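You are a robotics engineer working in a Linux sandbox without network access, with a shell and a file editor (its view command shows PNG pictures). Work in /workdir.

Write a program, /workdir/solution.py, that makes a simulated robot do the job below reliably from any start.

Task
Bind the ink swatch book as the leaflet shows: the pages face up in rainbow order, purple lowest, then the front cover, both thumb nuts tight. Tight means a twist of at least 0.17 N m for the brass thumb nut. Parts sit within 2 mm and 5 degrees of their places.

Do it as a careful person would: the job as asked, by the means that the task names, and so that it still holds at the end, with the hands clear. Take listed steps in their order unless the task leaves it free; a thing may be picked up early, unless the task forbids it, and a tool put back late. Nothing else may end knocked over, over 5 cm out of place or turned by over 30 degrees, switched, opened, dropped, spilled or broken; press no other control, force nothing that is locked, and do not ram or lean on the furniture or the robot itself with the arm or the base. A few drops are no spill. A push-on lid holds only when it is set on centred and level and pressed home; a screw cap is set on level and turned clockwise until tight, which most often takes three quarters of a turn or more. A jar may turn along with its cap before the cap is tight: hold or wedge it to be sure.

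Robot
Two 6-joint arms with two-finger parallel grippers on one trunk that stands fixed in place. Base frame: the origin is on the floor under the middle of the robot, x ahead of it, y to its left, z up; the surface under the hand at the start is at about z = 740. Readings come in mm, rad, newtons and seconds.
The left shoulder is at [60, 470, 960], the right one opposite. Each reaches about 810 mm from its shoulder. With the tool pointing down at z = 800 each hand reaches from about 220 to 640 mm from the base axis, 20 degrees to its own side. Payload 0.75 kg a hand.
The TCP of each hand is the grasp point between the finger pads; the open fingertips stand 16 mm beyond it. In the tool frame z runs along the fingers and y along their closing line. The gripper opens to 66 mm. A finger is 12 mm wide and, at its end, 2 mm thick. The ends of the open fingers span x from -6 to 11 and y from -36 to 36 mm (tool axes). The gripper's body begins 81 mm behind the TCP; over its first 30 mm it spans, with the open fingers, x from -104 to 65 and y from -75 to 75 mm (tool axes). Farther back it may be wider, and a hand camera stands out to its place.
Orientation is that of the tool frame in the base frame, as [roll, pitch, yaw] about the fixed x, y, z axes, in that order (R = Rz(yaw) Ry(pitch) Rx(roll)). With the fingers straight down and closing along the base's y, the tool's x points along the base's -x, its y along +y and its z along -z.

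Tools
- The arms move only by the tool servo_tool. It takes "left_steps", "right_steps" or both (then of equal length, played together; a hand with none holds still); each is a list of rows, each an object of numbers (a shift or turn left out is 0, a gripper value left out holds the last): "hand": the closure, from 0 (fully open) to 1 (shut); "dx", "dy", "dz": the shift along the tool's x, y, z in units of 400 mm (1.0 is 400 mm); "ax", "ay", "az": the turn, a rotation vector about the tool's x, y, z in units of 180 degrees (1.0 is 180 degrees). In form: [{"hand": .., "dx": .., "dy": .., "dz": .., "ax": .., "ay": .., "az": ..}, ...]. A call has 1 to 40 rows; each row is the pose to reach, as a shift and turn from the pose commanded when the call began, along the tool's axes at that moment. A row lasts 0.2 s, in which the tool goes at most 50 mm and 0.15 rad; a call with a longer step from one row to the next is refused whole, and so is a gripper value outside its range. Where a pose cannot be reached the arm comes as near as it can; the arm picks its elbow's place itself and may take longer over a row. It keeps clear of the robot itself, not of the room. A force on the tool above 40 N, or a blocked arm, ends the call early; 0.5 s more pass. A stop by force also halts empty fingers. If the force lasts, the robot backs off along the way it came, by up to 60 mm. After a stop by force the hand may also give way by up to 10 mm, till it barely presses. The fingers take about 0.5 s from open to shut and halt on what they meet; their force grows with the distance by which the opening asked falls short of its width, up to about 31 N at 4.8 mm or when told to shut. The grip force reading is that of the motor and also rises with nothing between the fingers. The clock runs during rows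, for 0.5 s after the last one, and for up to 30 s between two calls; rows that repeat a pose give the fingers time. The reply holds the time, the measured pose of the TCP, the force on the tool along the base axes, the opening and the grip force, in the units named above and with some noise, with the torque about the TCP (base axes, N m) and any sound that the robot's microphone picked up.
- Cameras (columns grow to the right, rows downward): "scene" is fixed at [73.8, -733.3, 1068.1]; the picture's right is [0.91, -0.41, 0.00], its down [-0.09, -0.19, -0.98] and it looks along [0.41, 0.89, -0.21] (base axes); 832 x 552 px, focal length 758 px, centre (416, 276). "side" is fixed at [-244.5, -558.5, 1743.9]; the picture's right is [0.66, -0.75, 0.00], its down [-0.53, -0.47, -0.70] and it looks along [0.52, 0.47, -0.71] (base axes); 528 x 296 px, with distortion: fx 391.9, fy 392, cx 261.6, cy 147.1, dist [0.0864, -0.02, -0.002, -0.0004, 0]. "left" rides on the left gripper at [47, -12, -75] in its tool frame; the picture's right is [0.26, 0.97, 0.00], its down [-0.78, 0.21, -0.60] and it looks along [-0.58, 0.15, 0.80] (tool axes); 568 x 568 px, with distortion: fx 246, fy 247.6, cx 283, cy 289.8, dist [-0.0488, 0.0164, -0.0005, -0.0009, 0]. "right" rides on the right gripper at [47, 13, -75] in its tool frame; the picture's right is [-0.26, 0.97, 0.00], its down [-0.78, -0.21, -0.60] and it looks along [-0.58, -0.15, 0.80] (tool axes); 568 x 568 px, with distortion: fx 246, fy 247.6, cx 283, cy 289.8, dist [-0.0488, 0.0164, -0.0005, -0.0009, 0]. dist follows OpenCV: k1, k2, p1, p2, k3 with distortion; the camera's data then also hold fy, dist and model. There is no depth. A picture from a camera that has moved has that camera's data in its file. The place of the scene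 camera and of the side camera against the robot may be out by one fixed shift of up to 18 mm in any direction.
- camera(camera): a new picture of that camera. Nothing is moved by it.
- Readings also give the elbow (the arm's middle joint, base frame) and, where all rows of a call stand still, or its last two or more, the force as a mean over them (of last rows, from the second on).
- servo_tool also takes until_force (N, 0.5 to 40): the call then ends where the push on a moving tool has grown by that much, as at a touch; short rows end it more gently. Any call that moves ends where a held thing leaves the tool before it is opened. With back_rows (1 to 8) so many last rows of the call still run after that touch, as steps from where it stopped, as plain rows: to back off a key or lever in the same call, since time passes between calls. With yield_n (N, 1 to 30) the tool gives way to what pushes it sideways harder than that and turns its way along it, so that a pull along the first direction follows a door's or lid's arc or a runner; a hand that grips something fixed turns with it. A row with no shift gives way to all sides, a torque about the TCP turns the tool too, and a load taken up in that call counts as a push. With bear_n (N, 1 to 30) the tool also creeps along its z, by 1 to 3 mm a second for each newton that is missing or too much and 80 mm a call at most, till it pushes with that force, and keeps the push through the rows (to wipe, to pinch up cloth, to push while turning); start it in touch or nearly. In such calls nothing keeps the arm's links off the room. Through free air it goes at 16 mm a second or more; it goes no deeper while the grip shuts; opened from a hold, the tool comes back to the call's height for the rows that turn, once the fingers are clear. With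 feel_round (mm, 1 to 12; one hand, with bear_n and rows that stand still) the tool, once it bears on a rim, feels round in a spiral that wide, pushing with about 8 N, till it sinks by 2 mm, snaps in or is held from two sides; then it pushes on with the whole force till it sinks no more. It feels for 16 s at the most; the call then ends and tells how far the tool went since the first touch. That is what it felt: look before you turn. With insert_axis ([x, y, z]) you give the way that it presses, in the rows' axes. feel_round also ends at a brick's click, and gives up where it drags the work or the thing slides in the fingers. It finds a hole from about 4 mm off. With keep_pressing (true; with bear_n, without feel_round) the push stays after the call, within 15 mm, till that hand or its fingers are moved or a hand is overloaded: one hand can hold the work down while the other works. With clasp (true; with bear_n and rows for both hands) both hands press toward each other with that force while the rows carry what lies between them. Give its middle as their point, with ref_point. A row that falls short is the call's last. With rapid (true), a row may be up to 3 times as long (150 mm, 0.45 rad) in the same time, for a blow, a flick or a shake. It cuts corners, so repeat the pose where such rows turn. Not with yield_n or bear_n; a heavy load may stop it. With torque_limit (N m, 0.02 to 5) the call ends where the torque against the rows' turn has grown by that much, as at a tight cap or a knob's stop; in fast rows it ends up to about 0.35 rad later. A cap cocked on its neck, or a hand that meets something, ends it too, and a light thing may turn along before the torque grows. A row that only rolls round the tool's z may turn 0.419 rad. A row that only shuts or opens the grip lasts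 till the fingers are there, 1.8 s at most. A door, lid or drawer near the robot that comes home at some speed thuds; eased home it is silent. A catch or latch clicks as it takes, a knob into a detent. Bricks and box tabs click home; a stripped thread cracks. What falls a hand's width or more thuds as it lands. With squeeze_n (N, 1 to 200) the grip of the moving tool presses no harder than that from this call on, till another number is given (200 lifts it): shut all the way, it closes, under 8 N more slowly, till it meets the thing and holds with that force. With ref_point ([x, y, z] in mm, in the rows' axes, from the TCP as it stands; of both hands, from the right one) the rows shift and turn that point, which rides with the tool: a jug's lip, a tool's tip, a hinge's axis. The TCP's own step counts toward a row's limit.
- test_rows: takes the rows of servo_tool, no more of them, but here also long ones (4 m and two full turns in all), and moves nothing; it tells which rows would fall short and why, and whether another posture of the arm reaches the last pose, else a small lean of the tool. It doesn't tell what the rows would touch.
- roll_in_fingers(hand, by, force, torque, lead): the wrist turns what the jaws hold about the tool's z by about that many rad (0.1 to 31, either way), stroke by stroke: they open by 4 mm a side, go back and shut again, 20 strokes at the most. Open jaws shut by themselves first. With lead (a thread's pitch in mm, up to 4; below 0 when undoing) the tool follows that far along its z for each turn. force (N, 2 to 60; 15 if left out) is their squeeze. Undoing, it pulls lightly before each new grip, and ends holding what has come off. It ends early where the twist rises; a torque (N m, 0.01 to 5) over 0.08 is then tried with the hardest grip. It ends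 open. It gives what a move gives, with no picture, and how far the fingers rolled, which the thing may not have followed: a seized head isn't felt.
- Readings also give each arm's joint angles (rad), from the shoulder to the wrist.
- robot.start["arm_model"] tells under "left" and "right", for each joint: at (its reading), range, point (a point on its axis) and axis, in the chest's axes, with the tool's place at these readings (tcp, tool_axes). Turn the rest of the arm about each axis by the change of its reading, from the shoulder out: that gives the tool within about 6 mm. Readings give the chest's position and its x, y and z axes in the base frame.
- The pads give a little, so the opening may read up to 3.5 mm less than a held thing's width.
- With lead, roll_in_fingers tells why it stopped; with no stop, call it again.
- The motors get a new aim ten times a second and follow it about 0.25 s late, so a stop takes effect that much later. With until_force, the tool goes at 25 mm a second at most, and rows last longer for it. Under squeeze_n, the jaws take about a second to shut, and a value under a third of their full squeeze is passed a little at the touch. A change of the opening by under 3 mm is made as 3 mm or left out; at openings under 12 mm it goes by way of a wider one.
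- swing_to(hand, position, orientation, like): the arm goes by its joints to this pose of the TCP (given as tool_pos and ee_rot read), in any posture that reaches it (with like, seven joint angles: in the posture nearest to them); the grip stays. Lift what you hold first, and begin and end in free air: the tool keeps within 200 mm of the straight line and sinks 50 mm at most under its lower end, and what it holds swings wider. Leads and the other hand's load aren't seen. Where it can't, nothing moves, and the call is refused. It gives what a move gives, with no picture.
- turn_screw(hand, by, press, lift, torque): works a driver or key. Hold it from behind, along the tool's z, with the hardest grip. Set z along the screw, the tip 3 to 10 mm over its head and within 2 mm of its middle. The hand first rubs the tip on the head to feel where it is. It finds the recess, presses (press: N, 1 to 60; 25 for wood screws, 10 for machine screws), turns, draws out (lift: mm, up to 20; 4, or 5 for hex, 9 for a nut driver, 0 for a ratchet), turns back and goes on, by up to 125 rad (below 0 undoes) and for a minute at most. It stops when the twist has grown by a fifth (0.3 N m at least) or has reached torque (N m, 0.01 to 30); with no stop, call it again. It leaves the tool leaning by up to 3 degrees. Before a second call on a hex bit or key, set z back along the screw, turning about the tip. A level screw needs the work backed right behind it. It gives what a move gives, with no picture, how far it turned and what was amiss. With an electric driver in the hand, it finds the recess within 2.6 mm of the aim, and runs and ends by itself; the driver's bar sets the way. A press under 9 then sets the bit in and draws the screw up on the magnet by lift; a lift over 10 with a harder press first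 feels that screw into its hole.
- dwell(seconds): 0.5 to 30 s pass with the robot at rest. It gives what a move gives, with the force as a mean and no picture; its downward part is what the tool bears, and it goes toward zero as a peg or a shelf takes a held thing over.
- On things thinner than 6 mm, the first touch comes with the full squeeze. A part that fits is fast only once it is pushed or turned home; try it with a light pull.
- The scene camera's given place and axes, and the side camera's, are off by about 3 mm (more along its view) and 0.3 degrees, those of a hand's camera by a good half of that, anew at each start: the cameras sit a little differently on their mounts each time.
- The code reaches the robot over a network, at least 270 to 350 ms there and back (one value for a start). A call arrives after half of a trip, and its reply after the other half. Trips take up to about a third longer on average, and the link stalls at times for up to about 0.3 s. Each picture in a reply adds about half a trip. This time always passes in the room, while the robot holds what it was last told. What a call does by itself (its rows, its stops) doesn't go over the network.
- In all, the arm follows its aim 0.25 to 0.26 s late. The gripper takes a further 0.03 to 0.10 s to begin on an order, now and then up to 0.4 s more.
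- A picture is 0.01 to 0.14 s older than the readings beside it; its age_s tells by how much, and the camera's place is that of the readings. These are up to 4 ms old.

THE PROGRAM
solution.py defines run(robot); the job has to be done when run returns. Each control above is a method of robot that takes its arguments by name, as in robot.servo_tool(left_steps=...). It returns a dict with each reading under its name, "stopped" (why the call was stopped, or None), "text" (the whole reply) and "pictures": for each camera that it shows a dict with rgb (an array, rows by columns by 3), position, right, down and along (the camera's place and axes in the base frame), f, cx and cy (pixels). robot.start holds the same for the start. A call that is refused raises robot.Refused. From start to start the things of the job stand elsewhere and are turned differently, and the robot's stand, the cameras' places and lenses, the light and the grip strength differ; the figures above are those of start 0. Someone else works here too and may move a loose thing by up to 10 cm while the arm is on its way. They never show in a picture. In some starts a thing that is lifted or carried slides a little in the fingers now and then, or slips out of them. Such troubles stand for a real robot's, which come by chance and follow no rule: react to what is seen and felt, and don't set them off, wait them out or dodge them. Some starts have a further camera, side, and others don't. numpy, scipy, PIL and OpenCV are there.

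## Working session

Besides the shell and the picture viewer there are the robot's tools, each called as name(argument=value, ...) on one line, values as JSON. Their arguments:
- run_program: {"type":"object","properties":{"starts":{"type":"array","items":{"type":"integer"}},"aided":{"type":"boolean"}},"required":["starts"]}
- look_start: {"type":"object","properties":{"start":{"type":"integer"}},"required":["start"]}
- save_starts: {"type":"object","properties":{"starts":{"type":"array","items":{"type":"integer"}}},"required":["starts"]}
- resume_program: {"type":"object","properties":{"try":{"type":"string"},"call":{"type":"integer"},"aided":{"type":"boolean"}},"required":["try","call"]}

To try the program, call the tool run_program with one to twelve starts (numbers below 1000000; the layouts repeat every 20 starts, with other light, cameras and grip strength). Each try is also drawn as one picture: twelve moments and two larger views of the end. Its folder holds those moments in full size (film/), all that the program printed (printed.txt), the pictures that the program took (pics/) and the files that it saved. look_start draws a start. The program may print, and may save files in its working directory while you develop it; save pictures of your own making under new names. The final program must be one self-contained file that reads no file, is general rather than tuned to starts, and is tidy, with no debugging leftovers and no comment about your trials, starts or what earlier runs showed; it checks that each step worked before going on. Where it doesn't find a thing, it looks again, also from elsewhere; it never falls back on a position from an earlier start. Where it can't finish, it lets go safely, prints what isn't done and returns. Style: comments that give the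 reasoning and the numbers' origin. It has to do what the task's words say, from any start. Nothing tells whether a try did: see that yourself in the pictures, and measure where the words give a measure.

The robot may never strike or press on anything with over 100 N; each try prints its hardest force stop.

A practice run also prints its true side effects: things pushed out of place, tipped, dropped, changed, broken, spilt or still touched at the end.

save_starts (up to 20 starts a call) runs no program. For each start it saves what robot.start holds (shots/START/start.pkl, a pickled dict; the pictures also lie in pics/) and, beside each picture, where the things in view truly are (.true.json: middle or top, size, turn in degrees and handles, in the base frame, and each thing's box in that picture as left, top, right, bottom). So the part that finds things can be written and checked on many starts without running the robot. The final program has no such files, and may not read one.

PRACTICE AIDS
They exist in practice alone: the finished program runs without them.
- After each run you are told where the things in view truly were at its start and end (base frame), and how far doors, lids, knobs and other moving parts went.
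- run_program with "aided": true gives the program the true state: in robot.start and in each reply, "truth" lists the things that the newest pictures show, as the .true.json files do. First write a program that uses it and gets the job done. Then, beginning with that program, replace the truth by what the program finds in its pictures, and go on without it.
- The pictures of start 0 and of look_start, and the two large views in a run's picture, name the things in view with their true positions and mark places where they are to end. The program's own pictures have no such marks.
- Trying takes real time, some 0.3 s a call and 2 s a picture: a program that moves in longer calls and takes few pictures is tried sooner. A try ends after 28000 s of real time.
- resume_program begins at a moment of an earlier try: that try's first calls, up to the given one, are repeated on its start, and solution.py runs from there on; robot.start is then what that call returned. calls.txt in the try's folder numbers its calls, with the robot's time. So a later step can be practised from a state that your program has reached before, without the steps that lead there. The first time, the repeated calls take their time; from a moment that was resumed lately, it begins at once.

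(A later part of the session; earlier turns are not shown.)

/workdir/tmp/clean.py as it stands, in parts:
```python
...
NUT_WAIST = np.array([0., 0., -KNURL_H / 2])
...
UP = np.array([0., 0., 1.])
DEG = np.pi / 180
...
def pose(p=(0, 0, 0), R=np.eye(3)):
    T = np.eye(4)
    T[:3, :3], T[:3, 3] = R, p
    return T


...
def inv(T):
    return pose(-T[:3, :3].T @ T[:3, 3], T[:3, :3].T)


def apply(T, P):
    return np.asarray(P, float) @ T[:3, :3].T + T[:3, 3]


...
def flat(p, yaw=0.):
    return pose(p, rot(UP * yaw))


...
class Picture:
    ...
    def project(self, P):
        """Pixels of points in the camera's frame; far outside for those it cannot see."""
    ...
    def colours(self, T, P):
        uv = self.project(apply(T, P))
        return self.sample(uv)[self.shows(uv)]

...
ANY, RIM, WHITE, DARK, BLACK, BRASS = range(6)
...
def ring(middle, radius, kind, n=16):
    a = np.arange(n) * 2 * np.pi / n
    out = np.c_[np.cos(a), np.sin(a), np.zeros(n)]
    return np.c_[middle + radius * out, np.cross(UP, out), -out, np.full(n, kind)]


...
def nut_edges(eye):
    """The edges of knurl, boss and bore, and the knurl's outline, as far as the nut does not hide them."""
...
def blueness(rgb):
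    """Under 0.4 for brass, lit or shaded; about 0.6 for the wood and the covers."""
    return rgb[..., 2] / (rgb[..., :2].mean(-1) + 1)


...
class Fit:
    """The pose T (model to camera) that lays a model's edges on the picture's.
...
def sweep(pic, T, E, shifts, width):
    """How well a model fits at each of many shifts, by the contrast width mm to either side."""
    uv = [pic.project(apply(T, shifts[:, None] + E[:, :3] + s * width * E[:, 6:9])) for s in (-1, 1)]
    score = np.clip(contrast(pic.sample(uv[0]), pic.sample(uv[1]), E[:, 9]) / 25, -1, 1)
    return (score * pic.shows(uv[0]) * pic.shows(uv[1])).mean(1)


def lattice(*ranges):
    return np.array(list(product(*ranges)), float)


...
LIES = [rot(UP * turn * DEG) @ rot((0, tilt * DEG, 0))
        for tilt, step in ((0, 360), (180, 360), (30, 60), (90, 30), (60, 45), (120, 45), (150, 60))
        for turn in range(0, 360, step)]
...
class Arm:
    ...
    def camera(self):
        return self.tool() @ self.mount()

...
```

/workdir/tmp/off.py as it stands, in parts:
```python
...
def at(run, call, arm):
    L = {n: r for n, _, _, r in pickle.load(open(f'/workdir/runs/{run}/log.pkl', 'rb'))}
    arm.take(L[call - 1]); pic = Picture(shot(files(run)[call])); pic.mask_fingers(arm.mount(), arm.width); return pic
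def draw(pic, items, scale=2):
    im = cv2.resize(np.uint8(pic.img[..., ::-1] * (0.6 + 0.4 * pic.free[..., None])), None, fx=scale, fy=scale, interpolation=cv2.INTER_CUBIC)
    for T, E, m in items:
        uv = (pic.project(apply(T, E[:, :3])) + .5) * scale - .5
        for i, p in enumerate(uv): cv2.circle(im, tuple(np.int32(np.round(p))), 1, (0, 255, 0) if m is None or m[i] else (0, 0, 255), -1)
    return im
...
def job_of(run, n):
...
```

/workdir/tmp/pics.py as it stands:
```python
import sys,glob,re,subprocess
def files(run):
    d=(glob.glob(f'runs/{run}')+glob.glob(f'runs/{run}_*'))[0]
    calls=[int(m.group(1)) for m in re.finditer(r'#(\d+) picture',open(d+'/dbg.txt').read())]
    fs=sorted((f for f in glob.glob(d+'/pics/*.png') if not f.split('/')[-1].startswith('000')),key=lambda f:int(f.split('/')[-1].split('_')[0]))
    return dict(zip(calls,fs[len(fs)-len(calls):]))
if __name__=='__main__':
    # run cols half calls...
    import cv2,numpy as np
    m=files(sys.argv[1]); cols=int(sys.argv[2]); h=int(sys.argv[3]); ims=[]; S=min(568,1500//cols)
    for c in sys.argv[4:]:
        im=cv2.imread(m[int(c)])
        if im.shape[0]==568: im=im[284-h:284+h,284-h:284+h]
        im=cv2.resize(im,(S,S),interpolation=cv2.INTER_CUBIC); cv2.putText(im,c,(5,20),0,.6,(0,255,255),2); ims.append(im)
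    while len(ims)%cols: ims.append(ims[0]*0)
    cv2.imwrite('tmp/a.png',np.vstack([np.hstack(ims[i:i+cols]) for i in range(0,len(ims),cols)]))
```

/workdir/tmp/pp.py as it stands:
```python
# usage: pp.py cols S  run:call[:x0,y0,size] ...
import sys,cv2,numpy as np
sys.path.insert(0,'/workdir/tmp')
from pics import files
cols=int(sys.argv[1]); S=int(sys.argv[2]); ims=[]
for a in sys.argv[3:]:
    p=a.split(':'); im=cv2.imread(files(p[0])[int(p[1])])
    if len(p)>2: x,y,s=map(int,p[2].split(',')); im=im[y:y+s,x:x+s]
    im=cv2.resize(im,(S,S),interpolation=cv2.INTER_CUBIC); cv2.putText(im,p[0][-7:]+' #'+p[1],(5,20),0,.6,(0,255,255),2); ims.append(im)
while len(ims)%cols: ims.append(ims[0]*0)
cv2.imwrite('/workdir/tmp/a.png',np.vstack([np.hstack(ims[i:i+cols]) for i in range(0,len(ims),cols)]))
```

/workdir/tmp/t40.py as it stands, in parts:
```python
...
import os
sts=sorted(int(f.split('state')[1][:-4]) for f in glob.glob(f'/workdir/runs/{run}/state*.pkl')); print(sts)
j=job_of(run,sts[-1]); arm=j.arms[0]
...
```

```bash
cd /workdir; cut -c1-250 runs/029_start118/dbg.txt | grep -v "approach\|CHECKPOINT" | head -150
```

```text
[   0.0] FASTEN [ 14. -40.   0.] [537.12  91.1  801.61]
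[1323.0]    #621 picture left
[1323.0]   nut_on False
[1323.0]     saw cover(0.91,[-0.   0.   0.1]) book(1.00,[-0.   0.   0.1]) | marks 47
[1327.5]    #624 picture left
[1327.5]     saw cover(0.94,[ 0.  -0.2  0.6]) | marks 47
[1327.5]   nuts []
[1340.3]    #627 picture left
[1340.3]     saw cover(0.85,[0.  0.1 0.1]) | marks 47
[1340.3]   nuts []
[1352.0]    #630 picture left
[1352.0]     saw  | marks 47
[1352.0]   nuts ['[446.18 148.85 752.33] yaw 180.0 tilt [-179.79    0.  ]']
[1363.9]   open went [-0.18  0.6  -1.51  0.11 -0.02  0.11] #632 F [-0.9, 1.2, 1.3] M [-0.02, 0.06, -0.02] w 44.0 g 0.0
[1367.7]    #635 picture left
[1367.7]     saw  | marks 47
[1367.7] RECOVER <run_path>.Trouble: the nut no longer lies as it did
[1369.6]   open went [ 0.22  0.52 -1.52  0.21  0.15  0.07] #636 F [-1.0, 2.0, 1.7] M [0.08, 0.04, 0.0] w 65.9 g 0.1
[1369.6] FASTEN [ 14. -40.   0.] [536.77  91.29 801.73]
[1378.2]    #640 picture left
[1378.2]   nut_on False
[1378.2]     saw cover(0.94,[-0.  0.  0.]) book(1.00,[-0.  0.  0.]) | marks 49
[1382.5]    #643 picture left
[1382.5]     saw  | marks 49
[1382.5]   nuts []
[1396.2]    #646 picture left
[1396.2]     saw cover(0.86,[0.3 0.1 0.3]) | marks 49
[1396.2]   nuts []
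[1408.1]    #649 picture left
[1408.1]     saw  | marks 49
[1408.1]   nuts ['[446.35 148.7  752.33] yaw 180.0 tilt [-179.87    0.  ]']
[1419.0]   open went [ 0.2   0.1  -0.7   0.23 -0.04 -0.05] #651 F [-1.3, 2.1, 0.7] M [-0.03, 0.07, 0.01] w 44.0 g 0.0
[1422.8]    #654 picture left
[1422.8]     saw  | marks 49
[1422.8] RECOVER <run_path>.Trouble: the nut no longer lies as it did
[1424.5]   open went [ 0.49 -0.32 -0.18 -0.16 -0.21  0.07] #655 F [-3.0, 2.4, 0.9] M [0.05, 0.09, 0.05] w 65.9 g 0.0
[1424.5] FASTEN [ 14. -40.   0.] [536.8   91.11 801.78]
[1433.2]    #659 picture left
[1433.2]   nut_on False
[1433.2]     saw cover(0.92,[-0. -0.  0.]) book(1.00,[-0. -0.  0.]) | marks 51
[1437.7]    #662 picture left
[1437.7]     saw  | marks 51
[1437.7]   nuts []
[1452.5]    #665 picture left
[1452.5]     saw cover(0.86,[ 0.3  0.3 -0. ]) | marks 51
[1452.5]   nuts []
[1463.1]    #668 picture left
[1463.1]     saw  | marks 51
[1463.1]   nuts ['[446.09 149.03 752.74] yaw 180.0 tilt [-179.79   -0.  ]']
[1473.3]   open went [-0.29 -0.82 -1.15 -0.13 -0.31  0.03] #670 F [0.9, -0.6, 0.1] M [-0.05, 0.05, -0.01] w 44.0 g 0.1
[1477.1]    #673 picture left
[1477.1]     saw  | marks 51
[1481.6]   lower 5.6 went [ 0.3  -0.2  -4.68 -0.15 -0.06 -0.16] #675 F [-2.9, 0.8, 2.1] M [0.02, -0.02, 0.04] w 44.0 g 0.1
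[1483.0]   shut went [ 0.3  -0.7  -0.17 -0.04  0.15 -0.12] #676 F [-2.5, 3.2, 3.8] M [-0.09, -0.01, -0.06] w 22.2 g 32.9
[1486.4]    #679 picture left
[1486.4]     saw  | marks 51
[1486.4]   held [442.38 149.45 790.  ] yaw -179.4 tilt [-178.41   -1.73] slip [ 0.25 -0.03  2.7  -0.42  0.61  0.  ]
[1499.3]   lower 4.5 went [ 0.42 -0.07 -4.81 -0.05  0.06  0.08] #683 F [-2.8, 2.7, 0.8] M [0.01, 0.07, 0.0] w 22.2 g 32.7
[1501.6]   open went [ 0.01  0.   -0.09 -0.01 -0.11 -0.  ] #684 F [1.8, -0.9, 0.3] M [0.04, -0.01, -0.01] w 65.9 g 0.0
[1501.6] FASTEN [ 14. -40.   0.] [536.91  91.13 801.85]
[1510.8]    #688 picture left
[1510.8]   nut_on False
[1510.8]     saw cover(0.92,[-0.  0.  0.]) book(1.00,[-0.  0.  0.]) | marks 53
[1515.4]    #691 picture left
[1515.4]     saw cover(0.96,[-0.6 -0.2  1.5]) | marks 53
[1515.4]   nuts ['[441.74 192.89 763.69] yaw 3.4 tilt [-123.93    1.93]']
[1530.5]   open went [-0.37  0.31 -0.51  0.11  0.11  0.05] #693 F [0.3, 0.5, 0.7] M [-0.01, -0.06, -0.03] w 44.0 g 0.2
[1534.2]    #696 picture left
[1534.2]     saw  | marks 53
[1539.4]   lower 5.3 went [ 0.24  0.09 -5.76 -0.1   0.26 -0.06] #698 F [-1.4, 1.4, 1.8] M [0.07, 0.02, 0.05] w 44.0 g 0.0
[1540.9]   shut went [ 0.87 -0.85  0.29 -0.28 -0.3   0.03] #699 F [-1.7, 1.5, 0.9] M [0.06, 0.01, 0.06] w 22.1 g 33.4
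[1544.3]    #702 picture left
[1544.3] RECOVER <run_path>.Trouble: the nut part cannot be made out in the fingers
[1557.0]   lower 4.4 went [ 0.21 -0.14 -4.48  0.09  0.03  0.04] #707 F [-2.9, 1.5, 1.9] M [0.07, 0.05, 0.03] w 22.1 g 33.0
[1558.8]   open went [ 0.45 -0.08  0.03 -0.09  0.11  0.07] #708 F [-1.3, 3.3, 0.5] M [0.06, 0.02, 0.02] w 65.9 g 0.0
[1559.8]   open went [ 0.51 -0.1   0.22 -0.1  -0.   -0.05] #709 F [-2.9, 1.7, 0.4] M [0.06, 0.0, 0.01] w 65.9 g 0.1
[1559.8] FASTEN [ 14. -40.   0.] [536.94  91.42 801.96]
[1570.6]    #713 picture left
[1570.6]   nut_on False
[1570.6]     saw cover(0.90,[-0.   0.   0.1]) book(1.00,[-0.  0.  0.]) | marks 55
[1574.6]    #716 picture left
[1574.6]     saw cover(0.87,[-0.   0.2 -0.2]) | marks 55
[1574.6]   nuts []
[1589.0]    #719 picture left
[1589.0]     saw  | marks 55
[1589.0]   nuts ['[451.67 194.28 765.84] yaw -0.0 tilt [ 3.64 87.17]']
[1599.4]   open went [-0.41 -0.39 -0.72 -0.06  0.11 -0.03] #721 F [-2.9, 1.2, 0.0] M [0.06, 0.02, -0.03] w 44.0 g 0.1
[1603.2]    #724 picture left
[1603.2]     saw  | marks 55
[1603.2] RECOVER <run_path>.Trouble: the nut no longer lies as it did
[1606.8]   open went [-0.4   0.83 -0.93  0.02  0.23 -0.03] #725 F [0.2, -0.4, 0.3] M [0.02, 0.02, -0.02] w 65.9 g 0.2
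[1606.8] FASTEN [ 14. -40.   0.] [537.15  91.11 801.99]
[1614.9]    #729 picture left
[1614.9]   nut_on False
[1614.9]     saw cover(0.92,[-0.  0.  0.]) book(1.00,[-0.  0.  0.]) | marks 57
[1619.5]    #732 picture left
[1619.5]     saw cover(0.94,[-0.5  0.3  1.4]) | marks 57
[1619.5]   nuts ['[453.52 193.17 763.29] yaw -1.8 tilt [ 5.19 78.71]']
[1631.9]   open went [-0.4   0.42 -1.52  0.2   0.16 -0.01] #734 F [-5.2, 2.5, 0.1] M [-0.01, -0.1, 0.01] w 44.0 g 0.0
[1635.6]    #737 picture left
[1635.6]     saw  | marks 57
[1644.2]   lower 3.9 went [ 0.23  0.33 -3.5   0.    0.   -0.01] #740 F [-3.2, 1.6, 0.8] M [-0.01, 0.09, -0.02] w 44.0 g 0.0
[1646.1]   shut went [ 0.41 -0.2  -0.39 -0.1  -0.11  0.06] #741 F [-4.1, 2.4, 3.6] M [-0.01, 0.06, -0.03] w 22.2 g 32.8
[1649.5]    #744 picture left
[1649.5] RECOVER <run_path>.Trouble: the nut part cannot be made out in the fingers
[1662.4]   lower 4.4 went [ 0.22 -0.17 -4.7  -0.05  0.    0.02] #749 F [-5.0, 2.0, 1.2] M [0.01, 0.1, 0.03] w 22.2 g 32.9
[1663.8]   open went [ 0.41 -0.11 -0.18 -0.01 -0.17 -0.  ] #750 F [-5.3, 2.1, 1.1] M [0.01, 0.06, 0.0] w 65.9 g 0.1
[1664.8]   open went [ 0.3  -0.01  0.1   0.   -0.    0.  ] #751 F [-4.7, 3.0, 1.6] M [0.02, 0.01, -0.02] w 65.9 g 0.1
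[1664.8] FASTEN [ 14. -40.   0.] [537.32  91.12 802.05]
[1674.1]    #755 picture left
[1674.1]   nut_on False
[1674.1]     saw cover(0.92,[-0.  0.  0.]) book(1.00,[-0.  0.  0.]) | marks 59
[1678.1]    #758 picture left
[1678.1]     saw cover(0.89,[ 0.1  0.1 -0. ]) | marks 59
[1678.1]   nuts []
[1694.7]    #761 picture left
[1694.7]     saw  | marks 59
[1694.7]   nuts []
[1705.8]    #764 picture left
[1705.8]     saw  | marks 59
[1705.8]   nuts []
[1710.7]    #767 picture left
[1710.7]     saw  | marks 59
[1710.7]   nuts ['[440.19 192.98 764.26] yaw -1.3 tilt [-125.9     7.41]']
[1721.7]   open went [-0.66 -0.52 -1.82 -0.11  0.03 -0.29] #769 F [-0.7, -0.6, 1.0] M [-0.07, -0.04, 0.03] w 44.0 g 0.0
[1725.4]    #772 picture left
[1725.4]     saw cover(0.75,[ 4.8 -2.7 -4.8]) | marks 60
[1725.4] RECOVER <run_path>.Trouble: the nut no longer lies as it did
[1729.6]   open went [ 0.12 -1.07 -0.48 -0.02  0.22 -0.08] #773 F [-2.2, 2.8, 0.6] M [-0.08, -0.02, -0.02] w 65.9 g 0.0
[1729.6] FASTEN [ 14. -40.   0.] [537.01  91.08 802.02]
[1739.8]    #777 picture left
[1739.8]   nut_on False
[1739.8]     saw cover(0.92,[-0. -0.  0.]) book(1.00,[-0. -0.  0.]) | marks 62
[1744.5]    #780 picture left
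[1744.5]     saw cover(0.92,[-0.1  0.2  0.8]) | marks 62
[1744.5]   nuts []
[1756.6]    #783 picture left
[1756.6]     saw cover(0.88,[0.2 0.  0.2]) | marks 62
[1756.6]   nuts []
[1773.3]    #786 picture left
[1773.3]     saw  | marks 62
[1773.3]   nuts []
[1784.5]    #789 picture left
[1784.5]     saw  | marks 62
[1784.5]   nuts []
[1789.9]    #792 picture left
[1789.9]     saw  | marks 62
[1789.9]   nuts ['[440.13 193.03 763.25] yaw -4.0 tilt [-126.92   10.45]']
[1800.9]   open went [-0.27  0.32 -0.51  0.19  0.19 -0.25] #794 F [0.2, 0.0, 1.8] M [0.08, -0.02, 0.0] w 44.0 g 0.1
[1804.7]    #797 picture left
```

```bash
cd /workdir && python3 tmp/pp.py 4 480 029_start118:{624,627,630,635,643,654,673,679,691,696,702,716,719,724,744,772}
```

```text
(no output)
```

View /workdir/tmp/a.png

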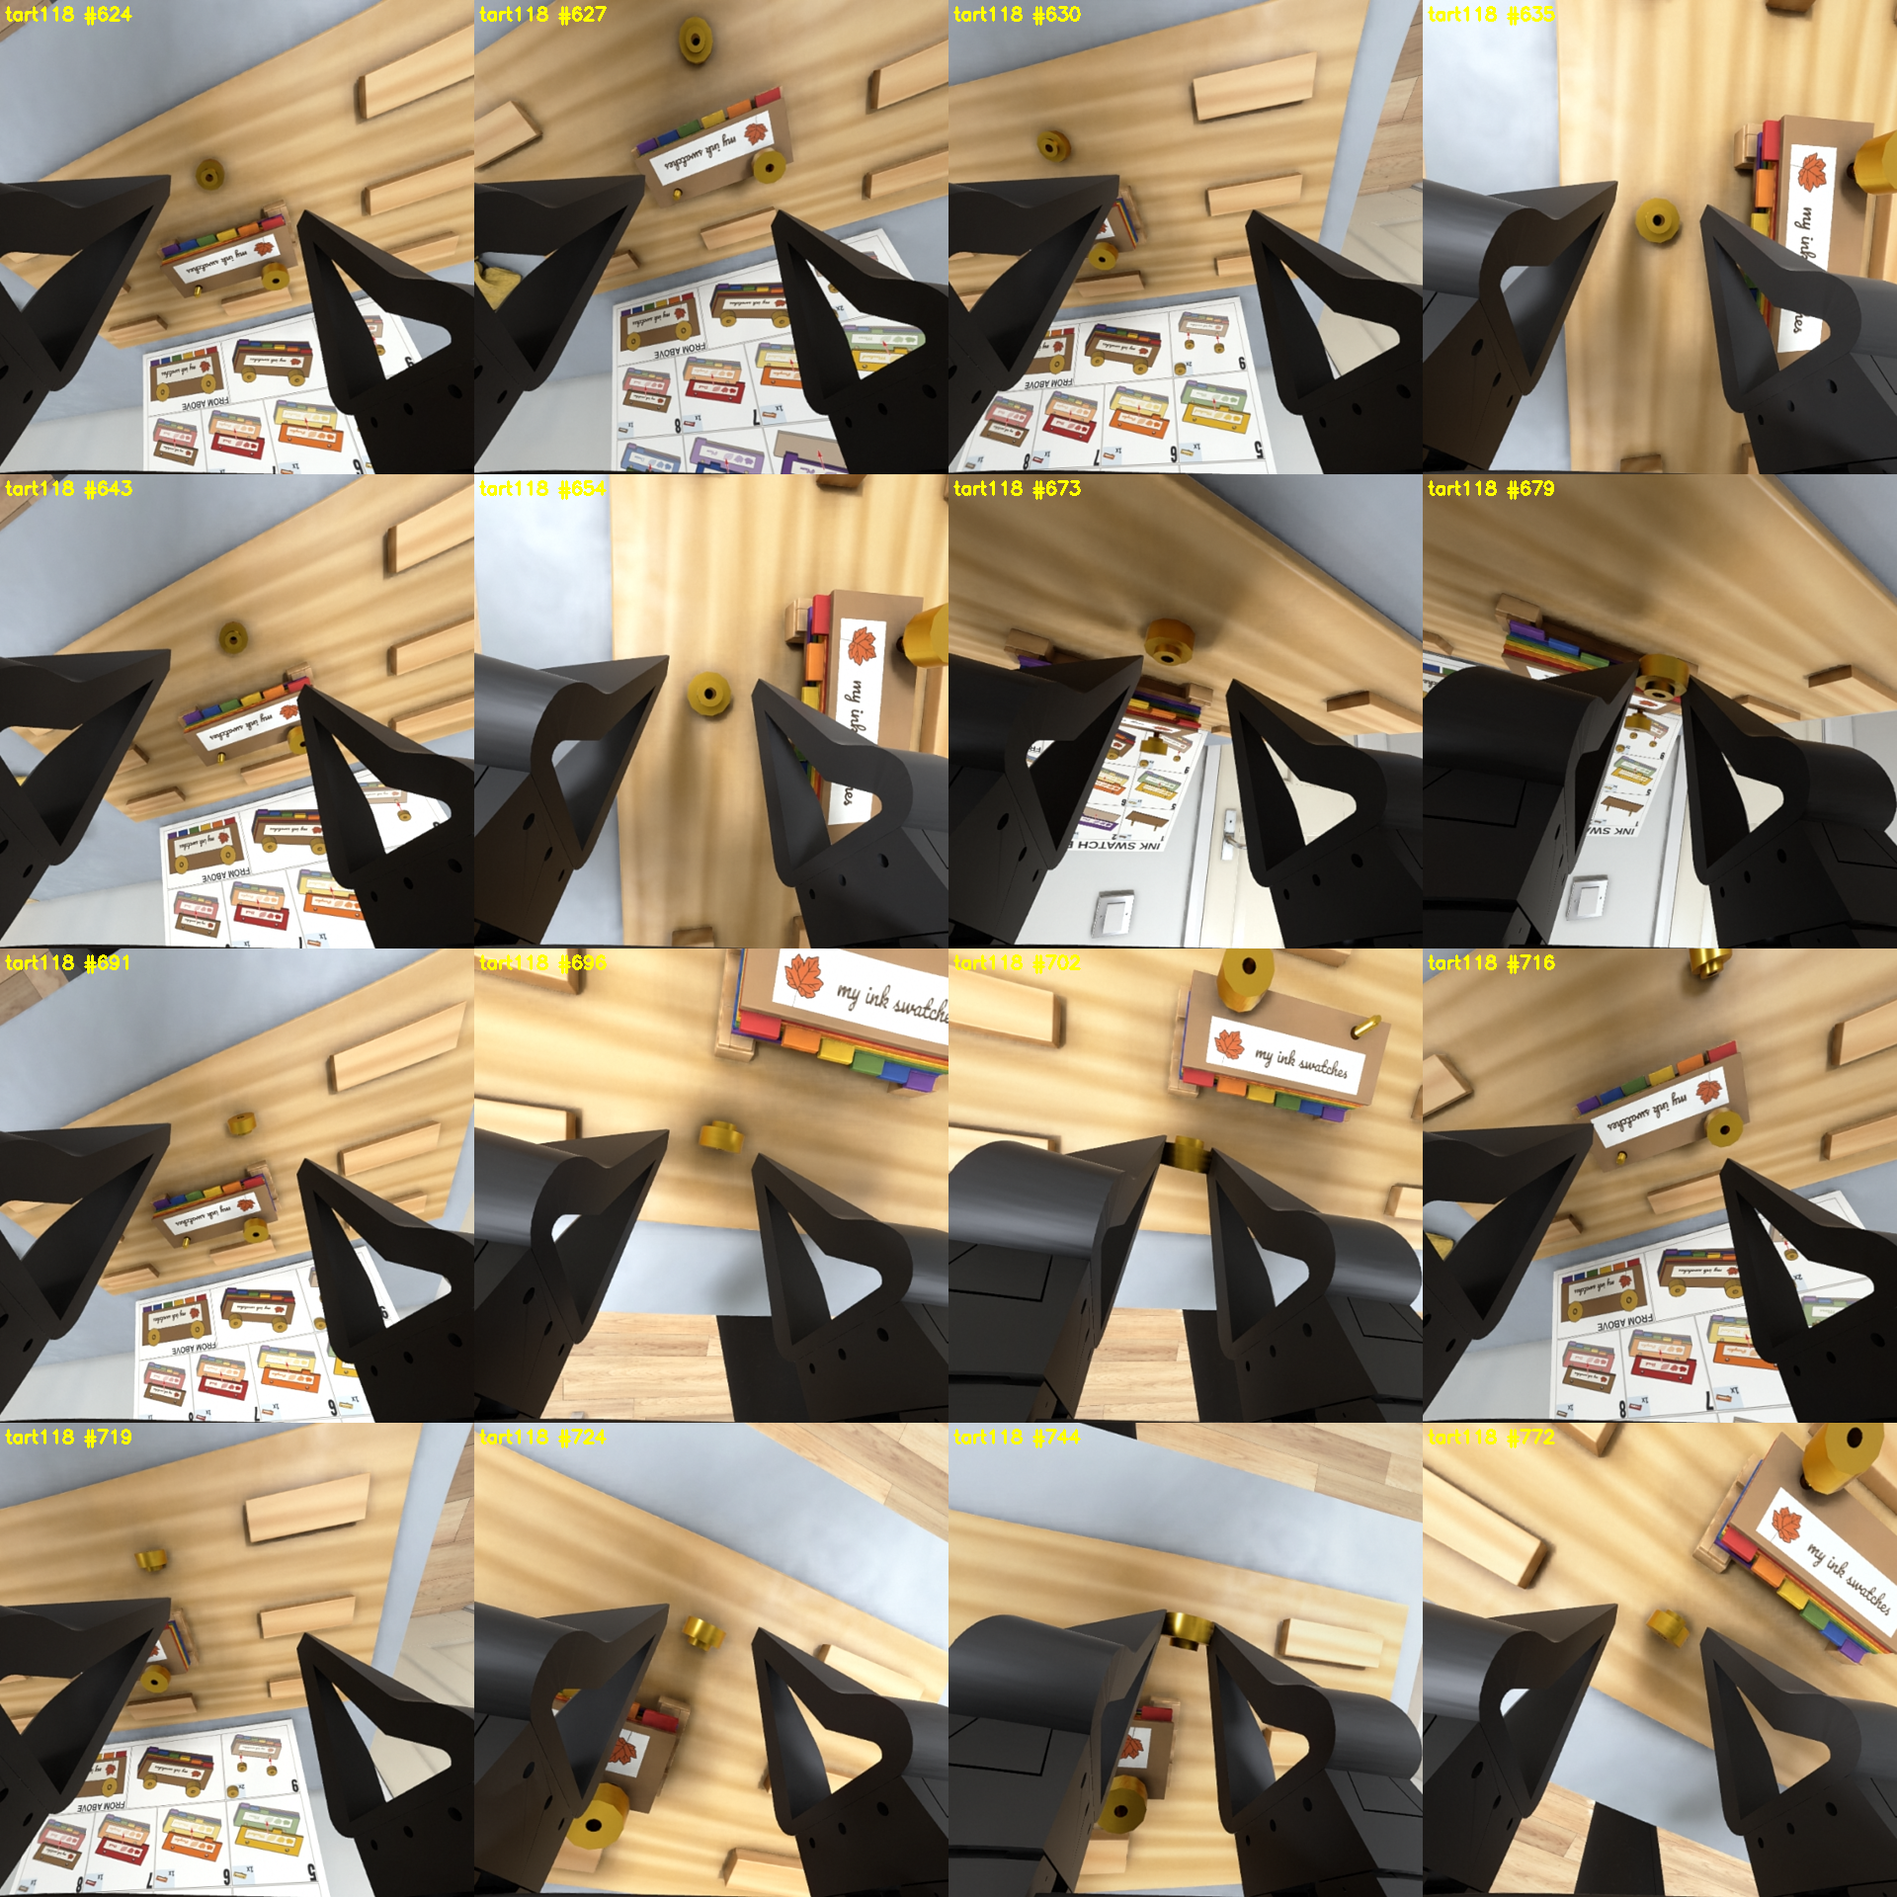

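```bash
cd /workdir && cat > tmp/t42.py <<'E'
from off import *
run='029_start118'
sts=sorted(int(f.split('state')[1][:-4]) for f in glob.glob(f'/workdir/runs/{run}/state*.pkl'))
j=job_of(run,sts[-1]); arm=j.arms[0]
calls=[int(a) for a in sys.argv[1:]]
ims=[]
for c in calls:
    pic=at(run,c,arm); cam=arm.camera()
    waist=np.array([446.2,148.8,757.6]) if c<680 else np.array([445.,193.5,765.])
    res=[]
    for k,R in enumerate(LIES):
        tilt=.02 if k<2 else .1
        guess=inv(cam)@pose(waist,R)@pose(-NUT_WAIST)
        side=np.arange(-6,6.1,.75); shifts=lattice(side,side,np.linspace(-4,4,5))
        guess = guess @ pose(shifts[np.argmax(sweep(pic, guess, nut_edges(inv(guess)[:3, 3]), shifts, 0.8))])
        fit = max((Fit(pic, T, nut_edges(inv(T)[:3, 3]), (3, 2.5, 2, 2), (5., 5., 4., tilt, tilt, .2)) for T in (guess, guess @ flat(UP * 0, 15 * DEG))), key=lambda f: f.share)
        T=fit.T; E=nut_edges(inv(T)[:3, 3]); fit=Fit(pic,T,E,(3,2.5,2,2),(5.,5.,1.,tilt,tilt,.2))
        body = pic.colours(fit.T, ring(NUT_WAIST, 8., ANY)[:, :3])
        res.append((fit.share,k,fit.seen,(cam@fit.T)[:3,2],np.median(blueness(body)),fit,E))
    res.sort(key=lambda r:-r[0])
    print(c); 
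    for r in res[:4]+[r for r in res if r[1]<2]: print('   ',round(r[0],2),r[1],r[2],r[3],round(r[4],2))
    f,E=res[0][5:]; u=np.int32(pic.project(apply(f.T,NUT_WAIST))*5); im=draw(pic,[(f.T,E,f.matched)],5)
    im=cv2.copyMakeBorder(im,200,200,200,200,0); im=im[u[1]:u[1]+400,u[0]:u[0]+400].copy(); cv2.putText(im,str(c),(5,20),0,.6,(0,255,255),2); ims.append(im)
while len(ims)%4: ims.append(ims[0]*0)
cv2.imwrite('tmp/a.png',np.vstack([np.hstack(ims[i:i+4]) for i in range(0,len(ims),4)]))
E
time python3 tmp/t42.py 624 627 630 635 643 654 691 696 719 724 772 797
```

```text
624
    0.84 1 74 [ 0.01  0.   -1.  ] 0.13
    0.78 7 63 [ 0.12 -0.13  0.98] 0.13
    0.71 4 52 [-0.22  0.29  0.93] 0.12
    0.69 0 62 [-0.01  0.    1.  ] 0.12
    0.84 1 74 [ 0.01  0.   -1.  ] 0.13
    0.69 0 62 [-0.01  0.    1.  ] 0.12
627
    0.87 1 69 [ 0.01 -0.   -1.  ] 0.17
    0.84 7 57 [ 0.19 -0.07  0.98] 0.16
    0.75 0 57 [ 0.01 -0.    1.  ] 0.17
    0.74 40 73 [-0.16 -0.06 -0.99] 0.15
    0.87 1 69 [ 0.01 -0.   -1.  ] 0.17
    0.75 0 57 [ 0.01 -0.    1.  ] 0.17
630
    0.95 1 75 [ 0.01  0.   -1.  ] 0.12
    0.82 4 55 [-0.11  0.5   0.86] 0.16
    0.78 0 63 [-0.01  0.    1.  ] 0.12
    0.77 3 57 [0.05 0.53 0.85] 0.17
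    0.95 1 75 [ 0.01  0.   -1.  ] 0.12
    0.78 0 63 [-0.01  0.    1.  ] 0.12
635
    0.92 3 60 [-0.    0.06  1.  ] 0.23
    0.91 1 64 [ 0.   -0.01 -1.  ] 0.23
    0.88 0 51 [-0. -0.  1.] 0.23
    0.87 2 61 [0.02 0.   1.  ] 0.23
    0.91 1 64 [ 0.   -0.01 -1.  ] 0.23
    0.88 0 51 [-0. -0.  1.] 0.23
643
    0.81 1 72 [ 0.01  0.   -1.  ] 0.13
    0.78 7 64 [ 0.11 -0.09  0.99] 0.14
    0.77 5 53 [-0.29  0.08  0.95] 0.14
    0.68 0 60 [-0.01 -0.    1.  ] 0.13
    0.81 1 72 [ 0.01  0.   -1.  ] 0.13
    0.68 0 60 [-0.01 -0.    1.  ] 0.13
654
    0.9 1 63 [ 0.   -0.01 -1.  ] 0.23
    0.87 0 52 [-0. -0.  1.] 0.23
    0.85 7 60 [-0.04 -0.11  0.99] 0.23
    0.81 6 53 [-0.14 -0.12  0.98] 0.23
    0.9 1 63 [ 0.   -0.01 -1.  ] 0.23
    0.87 0 52 [-0. -0.  1.] 0.23
691
    0.91 14 44 [-1.    0.09 -0.01] 0.19
    0.68 8 40 [ 1.   -0.07  0.03] 0.19
    0.62 32 39 [-0.85  0.07 -0.52] 0.19
    0.6 17 40 [-0.06 -1.   -0.01] 0.22
    0.35 0 62 [-0. -0.  1.] 0.22
    0.32 1 73 [-0.01  0.   -1.  ] 0.2
696
    0.88 14 26 [-0.99  0.11 -0.  ] 0.18
    0.78 8 27 [ 0.99 -0.1   0.04] 0.18
    0.57 11 42 [ 0.11  0.99 -0.05] 0.28
    0.46 32 39 [-0.93  0.04 -0.37] 0.2
    0.33 1 67 [-0.   -0.01 -1.  ] 0.2
    0.22 0 55 [ 0. -0.  1.] 0.24
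719
    0.98 14 44 [-1.    0.08 -0.05] 0.19
    0.89 8 27 [ 0.99 -0.08  0.07] 0.2
    0.78 30 40 [ 0.04  0.91 -0.41] 0.21
    0.52 37 82 [ 0.16  0.41 -0.9 ] 0.17
    0.35 1 75 [-0.01 -0.   -1.  ] 0.23
    0.31 0 61 [ 0. -0.  1.] 0.25
724
    0.96 14 27 [-1.   0.1 -0. ] 0.19
    0.78 8 27 [ 1.  -0.1  0. ] 0.19
    0.7 17 44 [-0.1  -0.99 -0.06] 0.21
    0.59 16 44 [-0.33 -0.94 -0.04] 0.24
    0.35 1 60 [-0. -0. -1.] 0.26
    0.27 0 48 [0. 0. 1.] 0.28
772
    0.72 8 39 [ 1.   -0.09  0.01] 0.17
    0.55 14 49 [-1.    0.03 -0.07] 0.17
    0.55 16 49 [-0.49 -0.87  0.03] 0.22
    0.5 17 26 [-0.04 -1.    0.05] 0.25
    0.44 0 54 [0. 0. 1.] 0.26
    0.37 1 67 [ 0.01 -0.01 -1.  ] 0.23
797
    0.67 11 42 [ 0.09  1.   -0.03] 0.26
    0.62 8 40 [ 1.   -0.05 -0.04] 0.2
    0.48 10 31 [0.49 0.87 0.  ] 0.23
    0.45 17 31 [-0.1  -0.99  0.04] 0.25
    0.35 1 69 [-0. -0. -1.] 0.21
    0.29 0 56 [0. 0. 1.] 0.26
real	0m30.783s
user	0m31.928s
sys	0m0.344s
```

View /workdir/tmp/a.png

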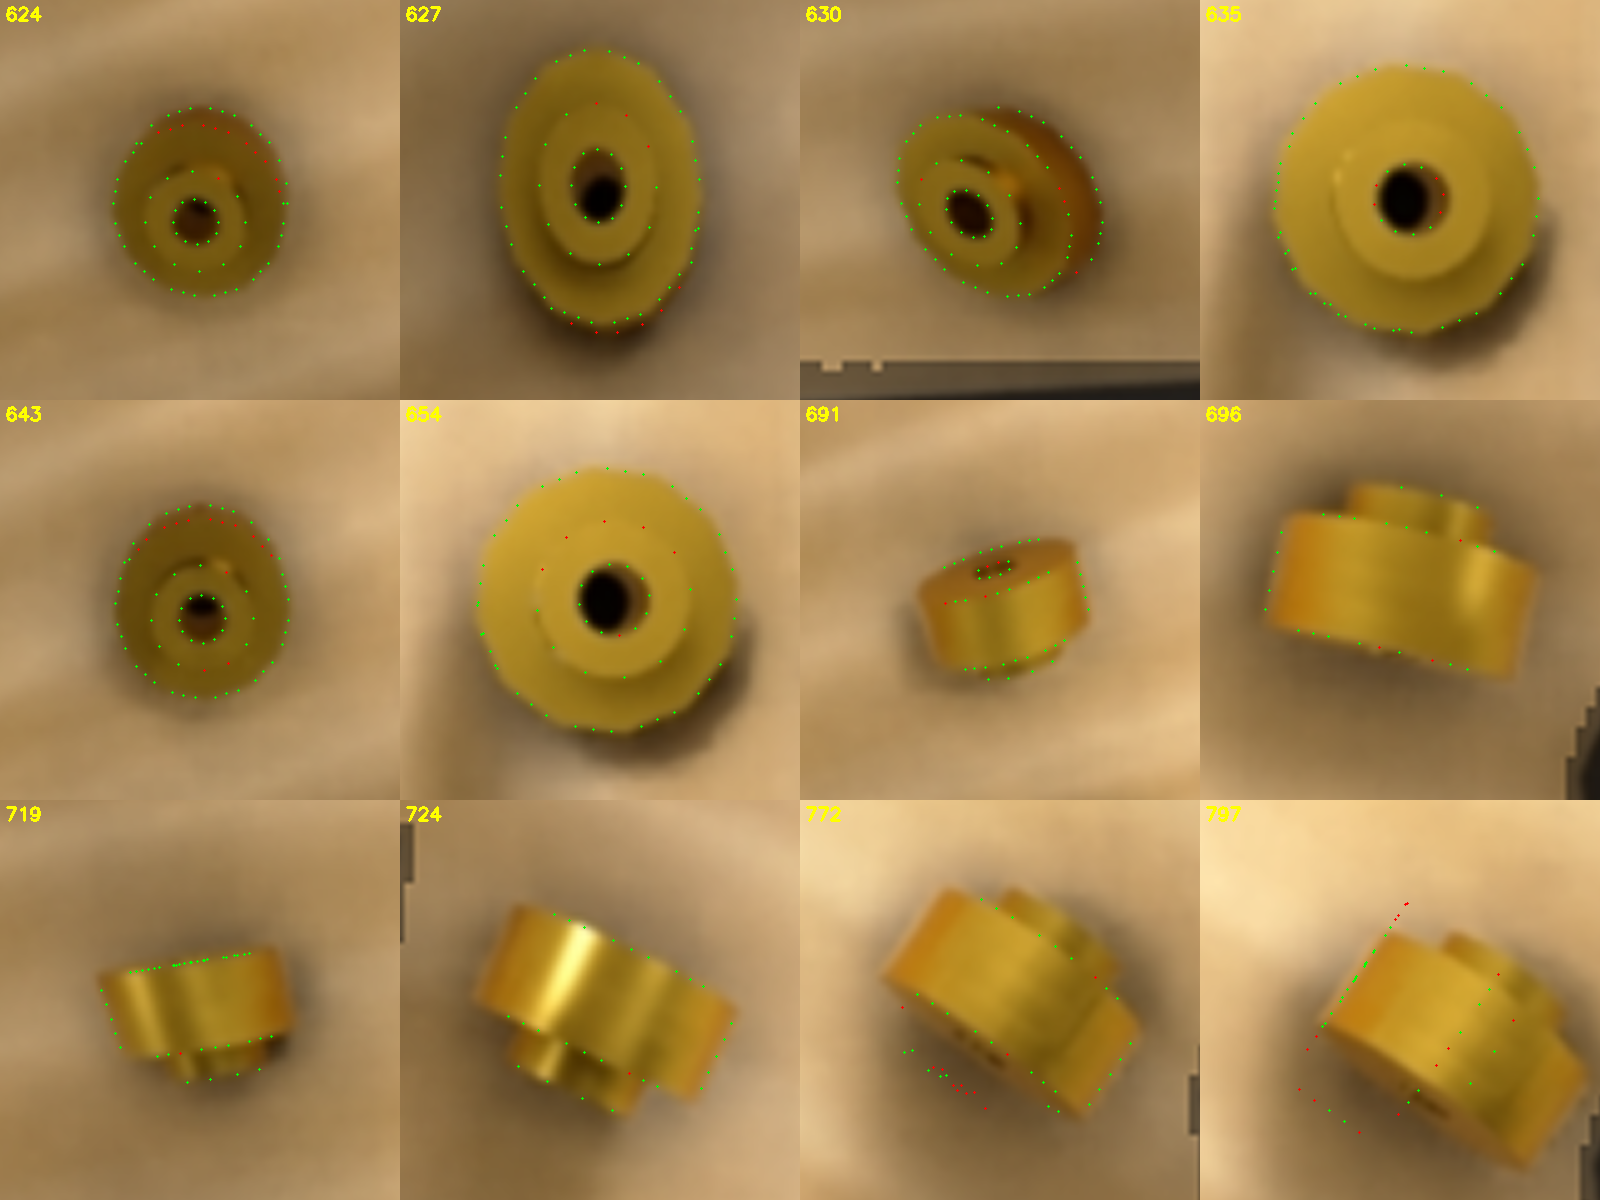

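```bash
cd /workdir && ls -t tmp/*.py | head -20; grep -l "find_nuts\|nut_at" tmp/*.py; for d in runs/*/; do n=$(grep -c "  nuts " $d/dbg.txt 2>/dev/null); s=$(ls $d/state*.pkl 2>/dev/null | wc -l); [ "${n:-0}" -gt 0 ] && echo -n "$(basename $d):$n/$s "; done
```

```text
tmp/t42.py
tmp/clean.py
tmp/t41.py
tmp/t40.py
tmp/off.py
tmp/t_plan.py
tmp/t28.py
tmp/t27.py
tmp/t26.py
tmp/t25.py
tmp/t24.py
tmp/replay.py
tmp/t23.py
tmp/t22.py
tmp/t21.py
tmp/t20.py
tmp/t14c.py
tmp/offp.py
tmp/t14b.py
tmp/a_vision_pre.py
tmp/a_vision_pre.py
tmp/clean.py
tmp/t14.py
tmp/t16.py
tmp/t_v.py
008_start1:137/0 011_start1:3/13 011_start18:3/12 011_start19:140/17 011_start2:3/12 011_start3:2/12 011_start4:3/11 011_start5:2/13 011_start7:3/14 014_start20:5/12 014_start26:2/11 014_start28:2/12 014_start29:2/11 014_start31:4/13 014_start32:2/12 014_start36:2/11 014_start39:2/10 014_start47:4/15 015_start0:195/21 015_start1:4/20 015_start3:187/19 015_start6:208/25 015_start7:5/15 017_start6:4/0 018_start6:18/0 019_start107:5/21 019_start109:6/19 019_start118:7/19 029_start118:40/12 
```

```bash
cd /workdir && cat tmp/t16.py; cat tmp/t14.py; ls -la tmp/*.pkl
```

```text
exec(open('/workdir/tmp/off.py').read())
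import time
for run,c,d,C,book in pickle.load(open('tmp/nutcases.pkl','rb')):
    p=Picture.__new__(Picture); p.__dict__.update(d); t0=time.time()
    if c>560 or run!='015_start6': p.mask_nut(inv(C)@pose(book+(14,40,39)))
    fs=find_nuts(p,C,book); out=[]
    for f in fs:
        T=C@f.T; w=apply(T,NUT_WAIST)-book
        out.append(f'{w.round(0)} t{np.degrees(tilt_of(T)):.0f} {f.share:.2f}/{f.seen}')
    print(run[4:],c,f'{time.time()-t0:.0f}s',' | '.join(out),flush=True)
exec(open('/workdir/tmp/off.py').read())
import time
sh=[]; t0=time.time()
for r,c,h,d,G in pickle.load(open('tmp/nuts.pkl','rb')):
    p=Picture.__new__(Picture); p.__dict__.update(d)
    f=track_nut(p,G@pose(np.random.randn(3)*.8),3,3); sh.append((f.share,f.seen,*gap(inv(G)@f.T,np.eye(4))[:3]) if f else (0,0,0,0,0))
sh=np.array(sh); print(sh.mean(0),sh.min(0),sh.std(0),(time.time()-t0)/len(sh))
for run,c,n,side in (('014_start20',426,432,1),('014_start20',439,432,1),('014_start31',215,208,0),('014_start31',427,433,0),('014_start31',432,433,0),('014_start31',440,433,0)):
    a,st=arm_of(run,n,side); pic=at(run,c,a); print([((a.camera()@f.T)[:3,3],round(f.share,2),f.seen) for f in find_nuts(pic,a.camera(),750)])
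-rw-r--r-- 1 agent agent      6128 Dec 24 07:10 tmp/cols.pkl
-rw-r--r-- 1 agent agent     11585 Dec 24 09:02 tmp/cols2.pkl
-rw-r--r-- 1 agent agent    164119 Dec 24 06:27 tmp/loc.pkl
-rw-r--r-- 1 agent agent    214115 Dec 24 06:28 tmp/loc2.pkl
-rw-r--r-- 1 agent agent 542081015 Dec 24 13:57 tmp/nutcases.pkl
-rw-r--r-- 1 agent agent  82601619 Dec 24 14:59 tmp/nutcases2.pkl
-rw-r--r-- 1 agent agent 490446075 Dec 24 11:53 tmp/nuts.pkl
-rw-r--r-- 1 agent agent  17433234 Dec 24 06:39 tmp/survey1.pkl
```

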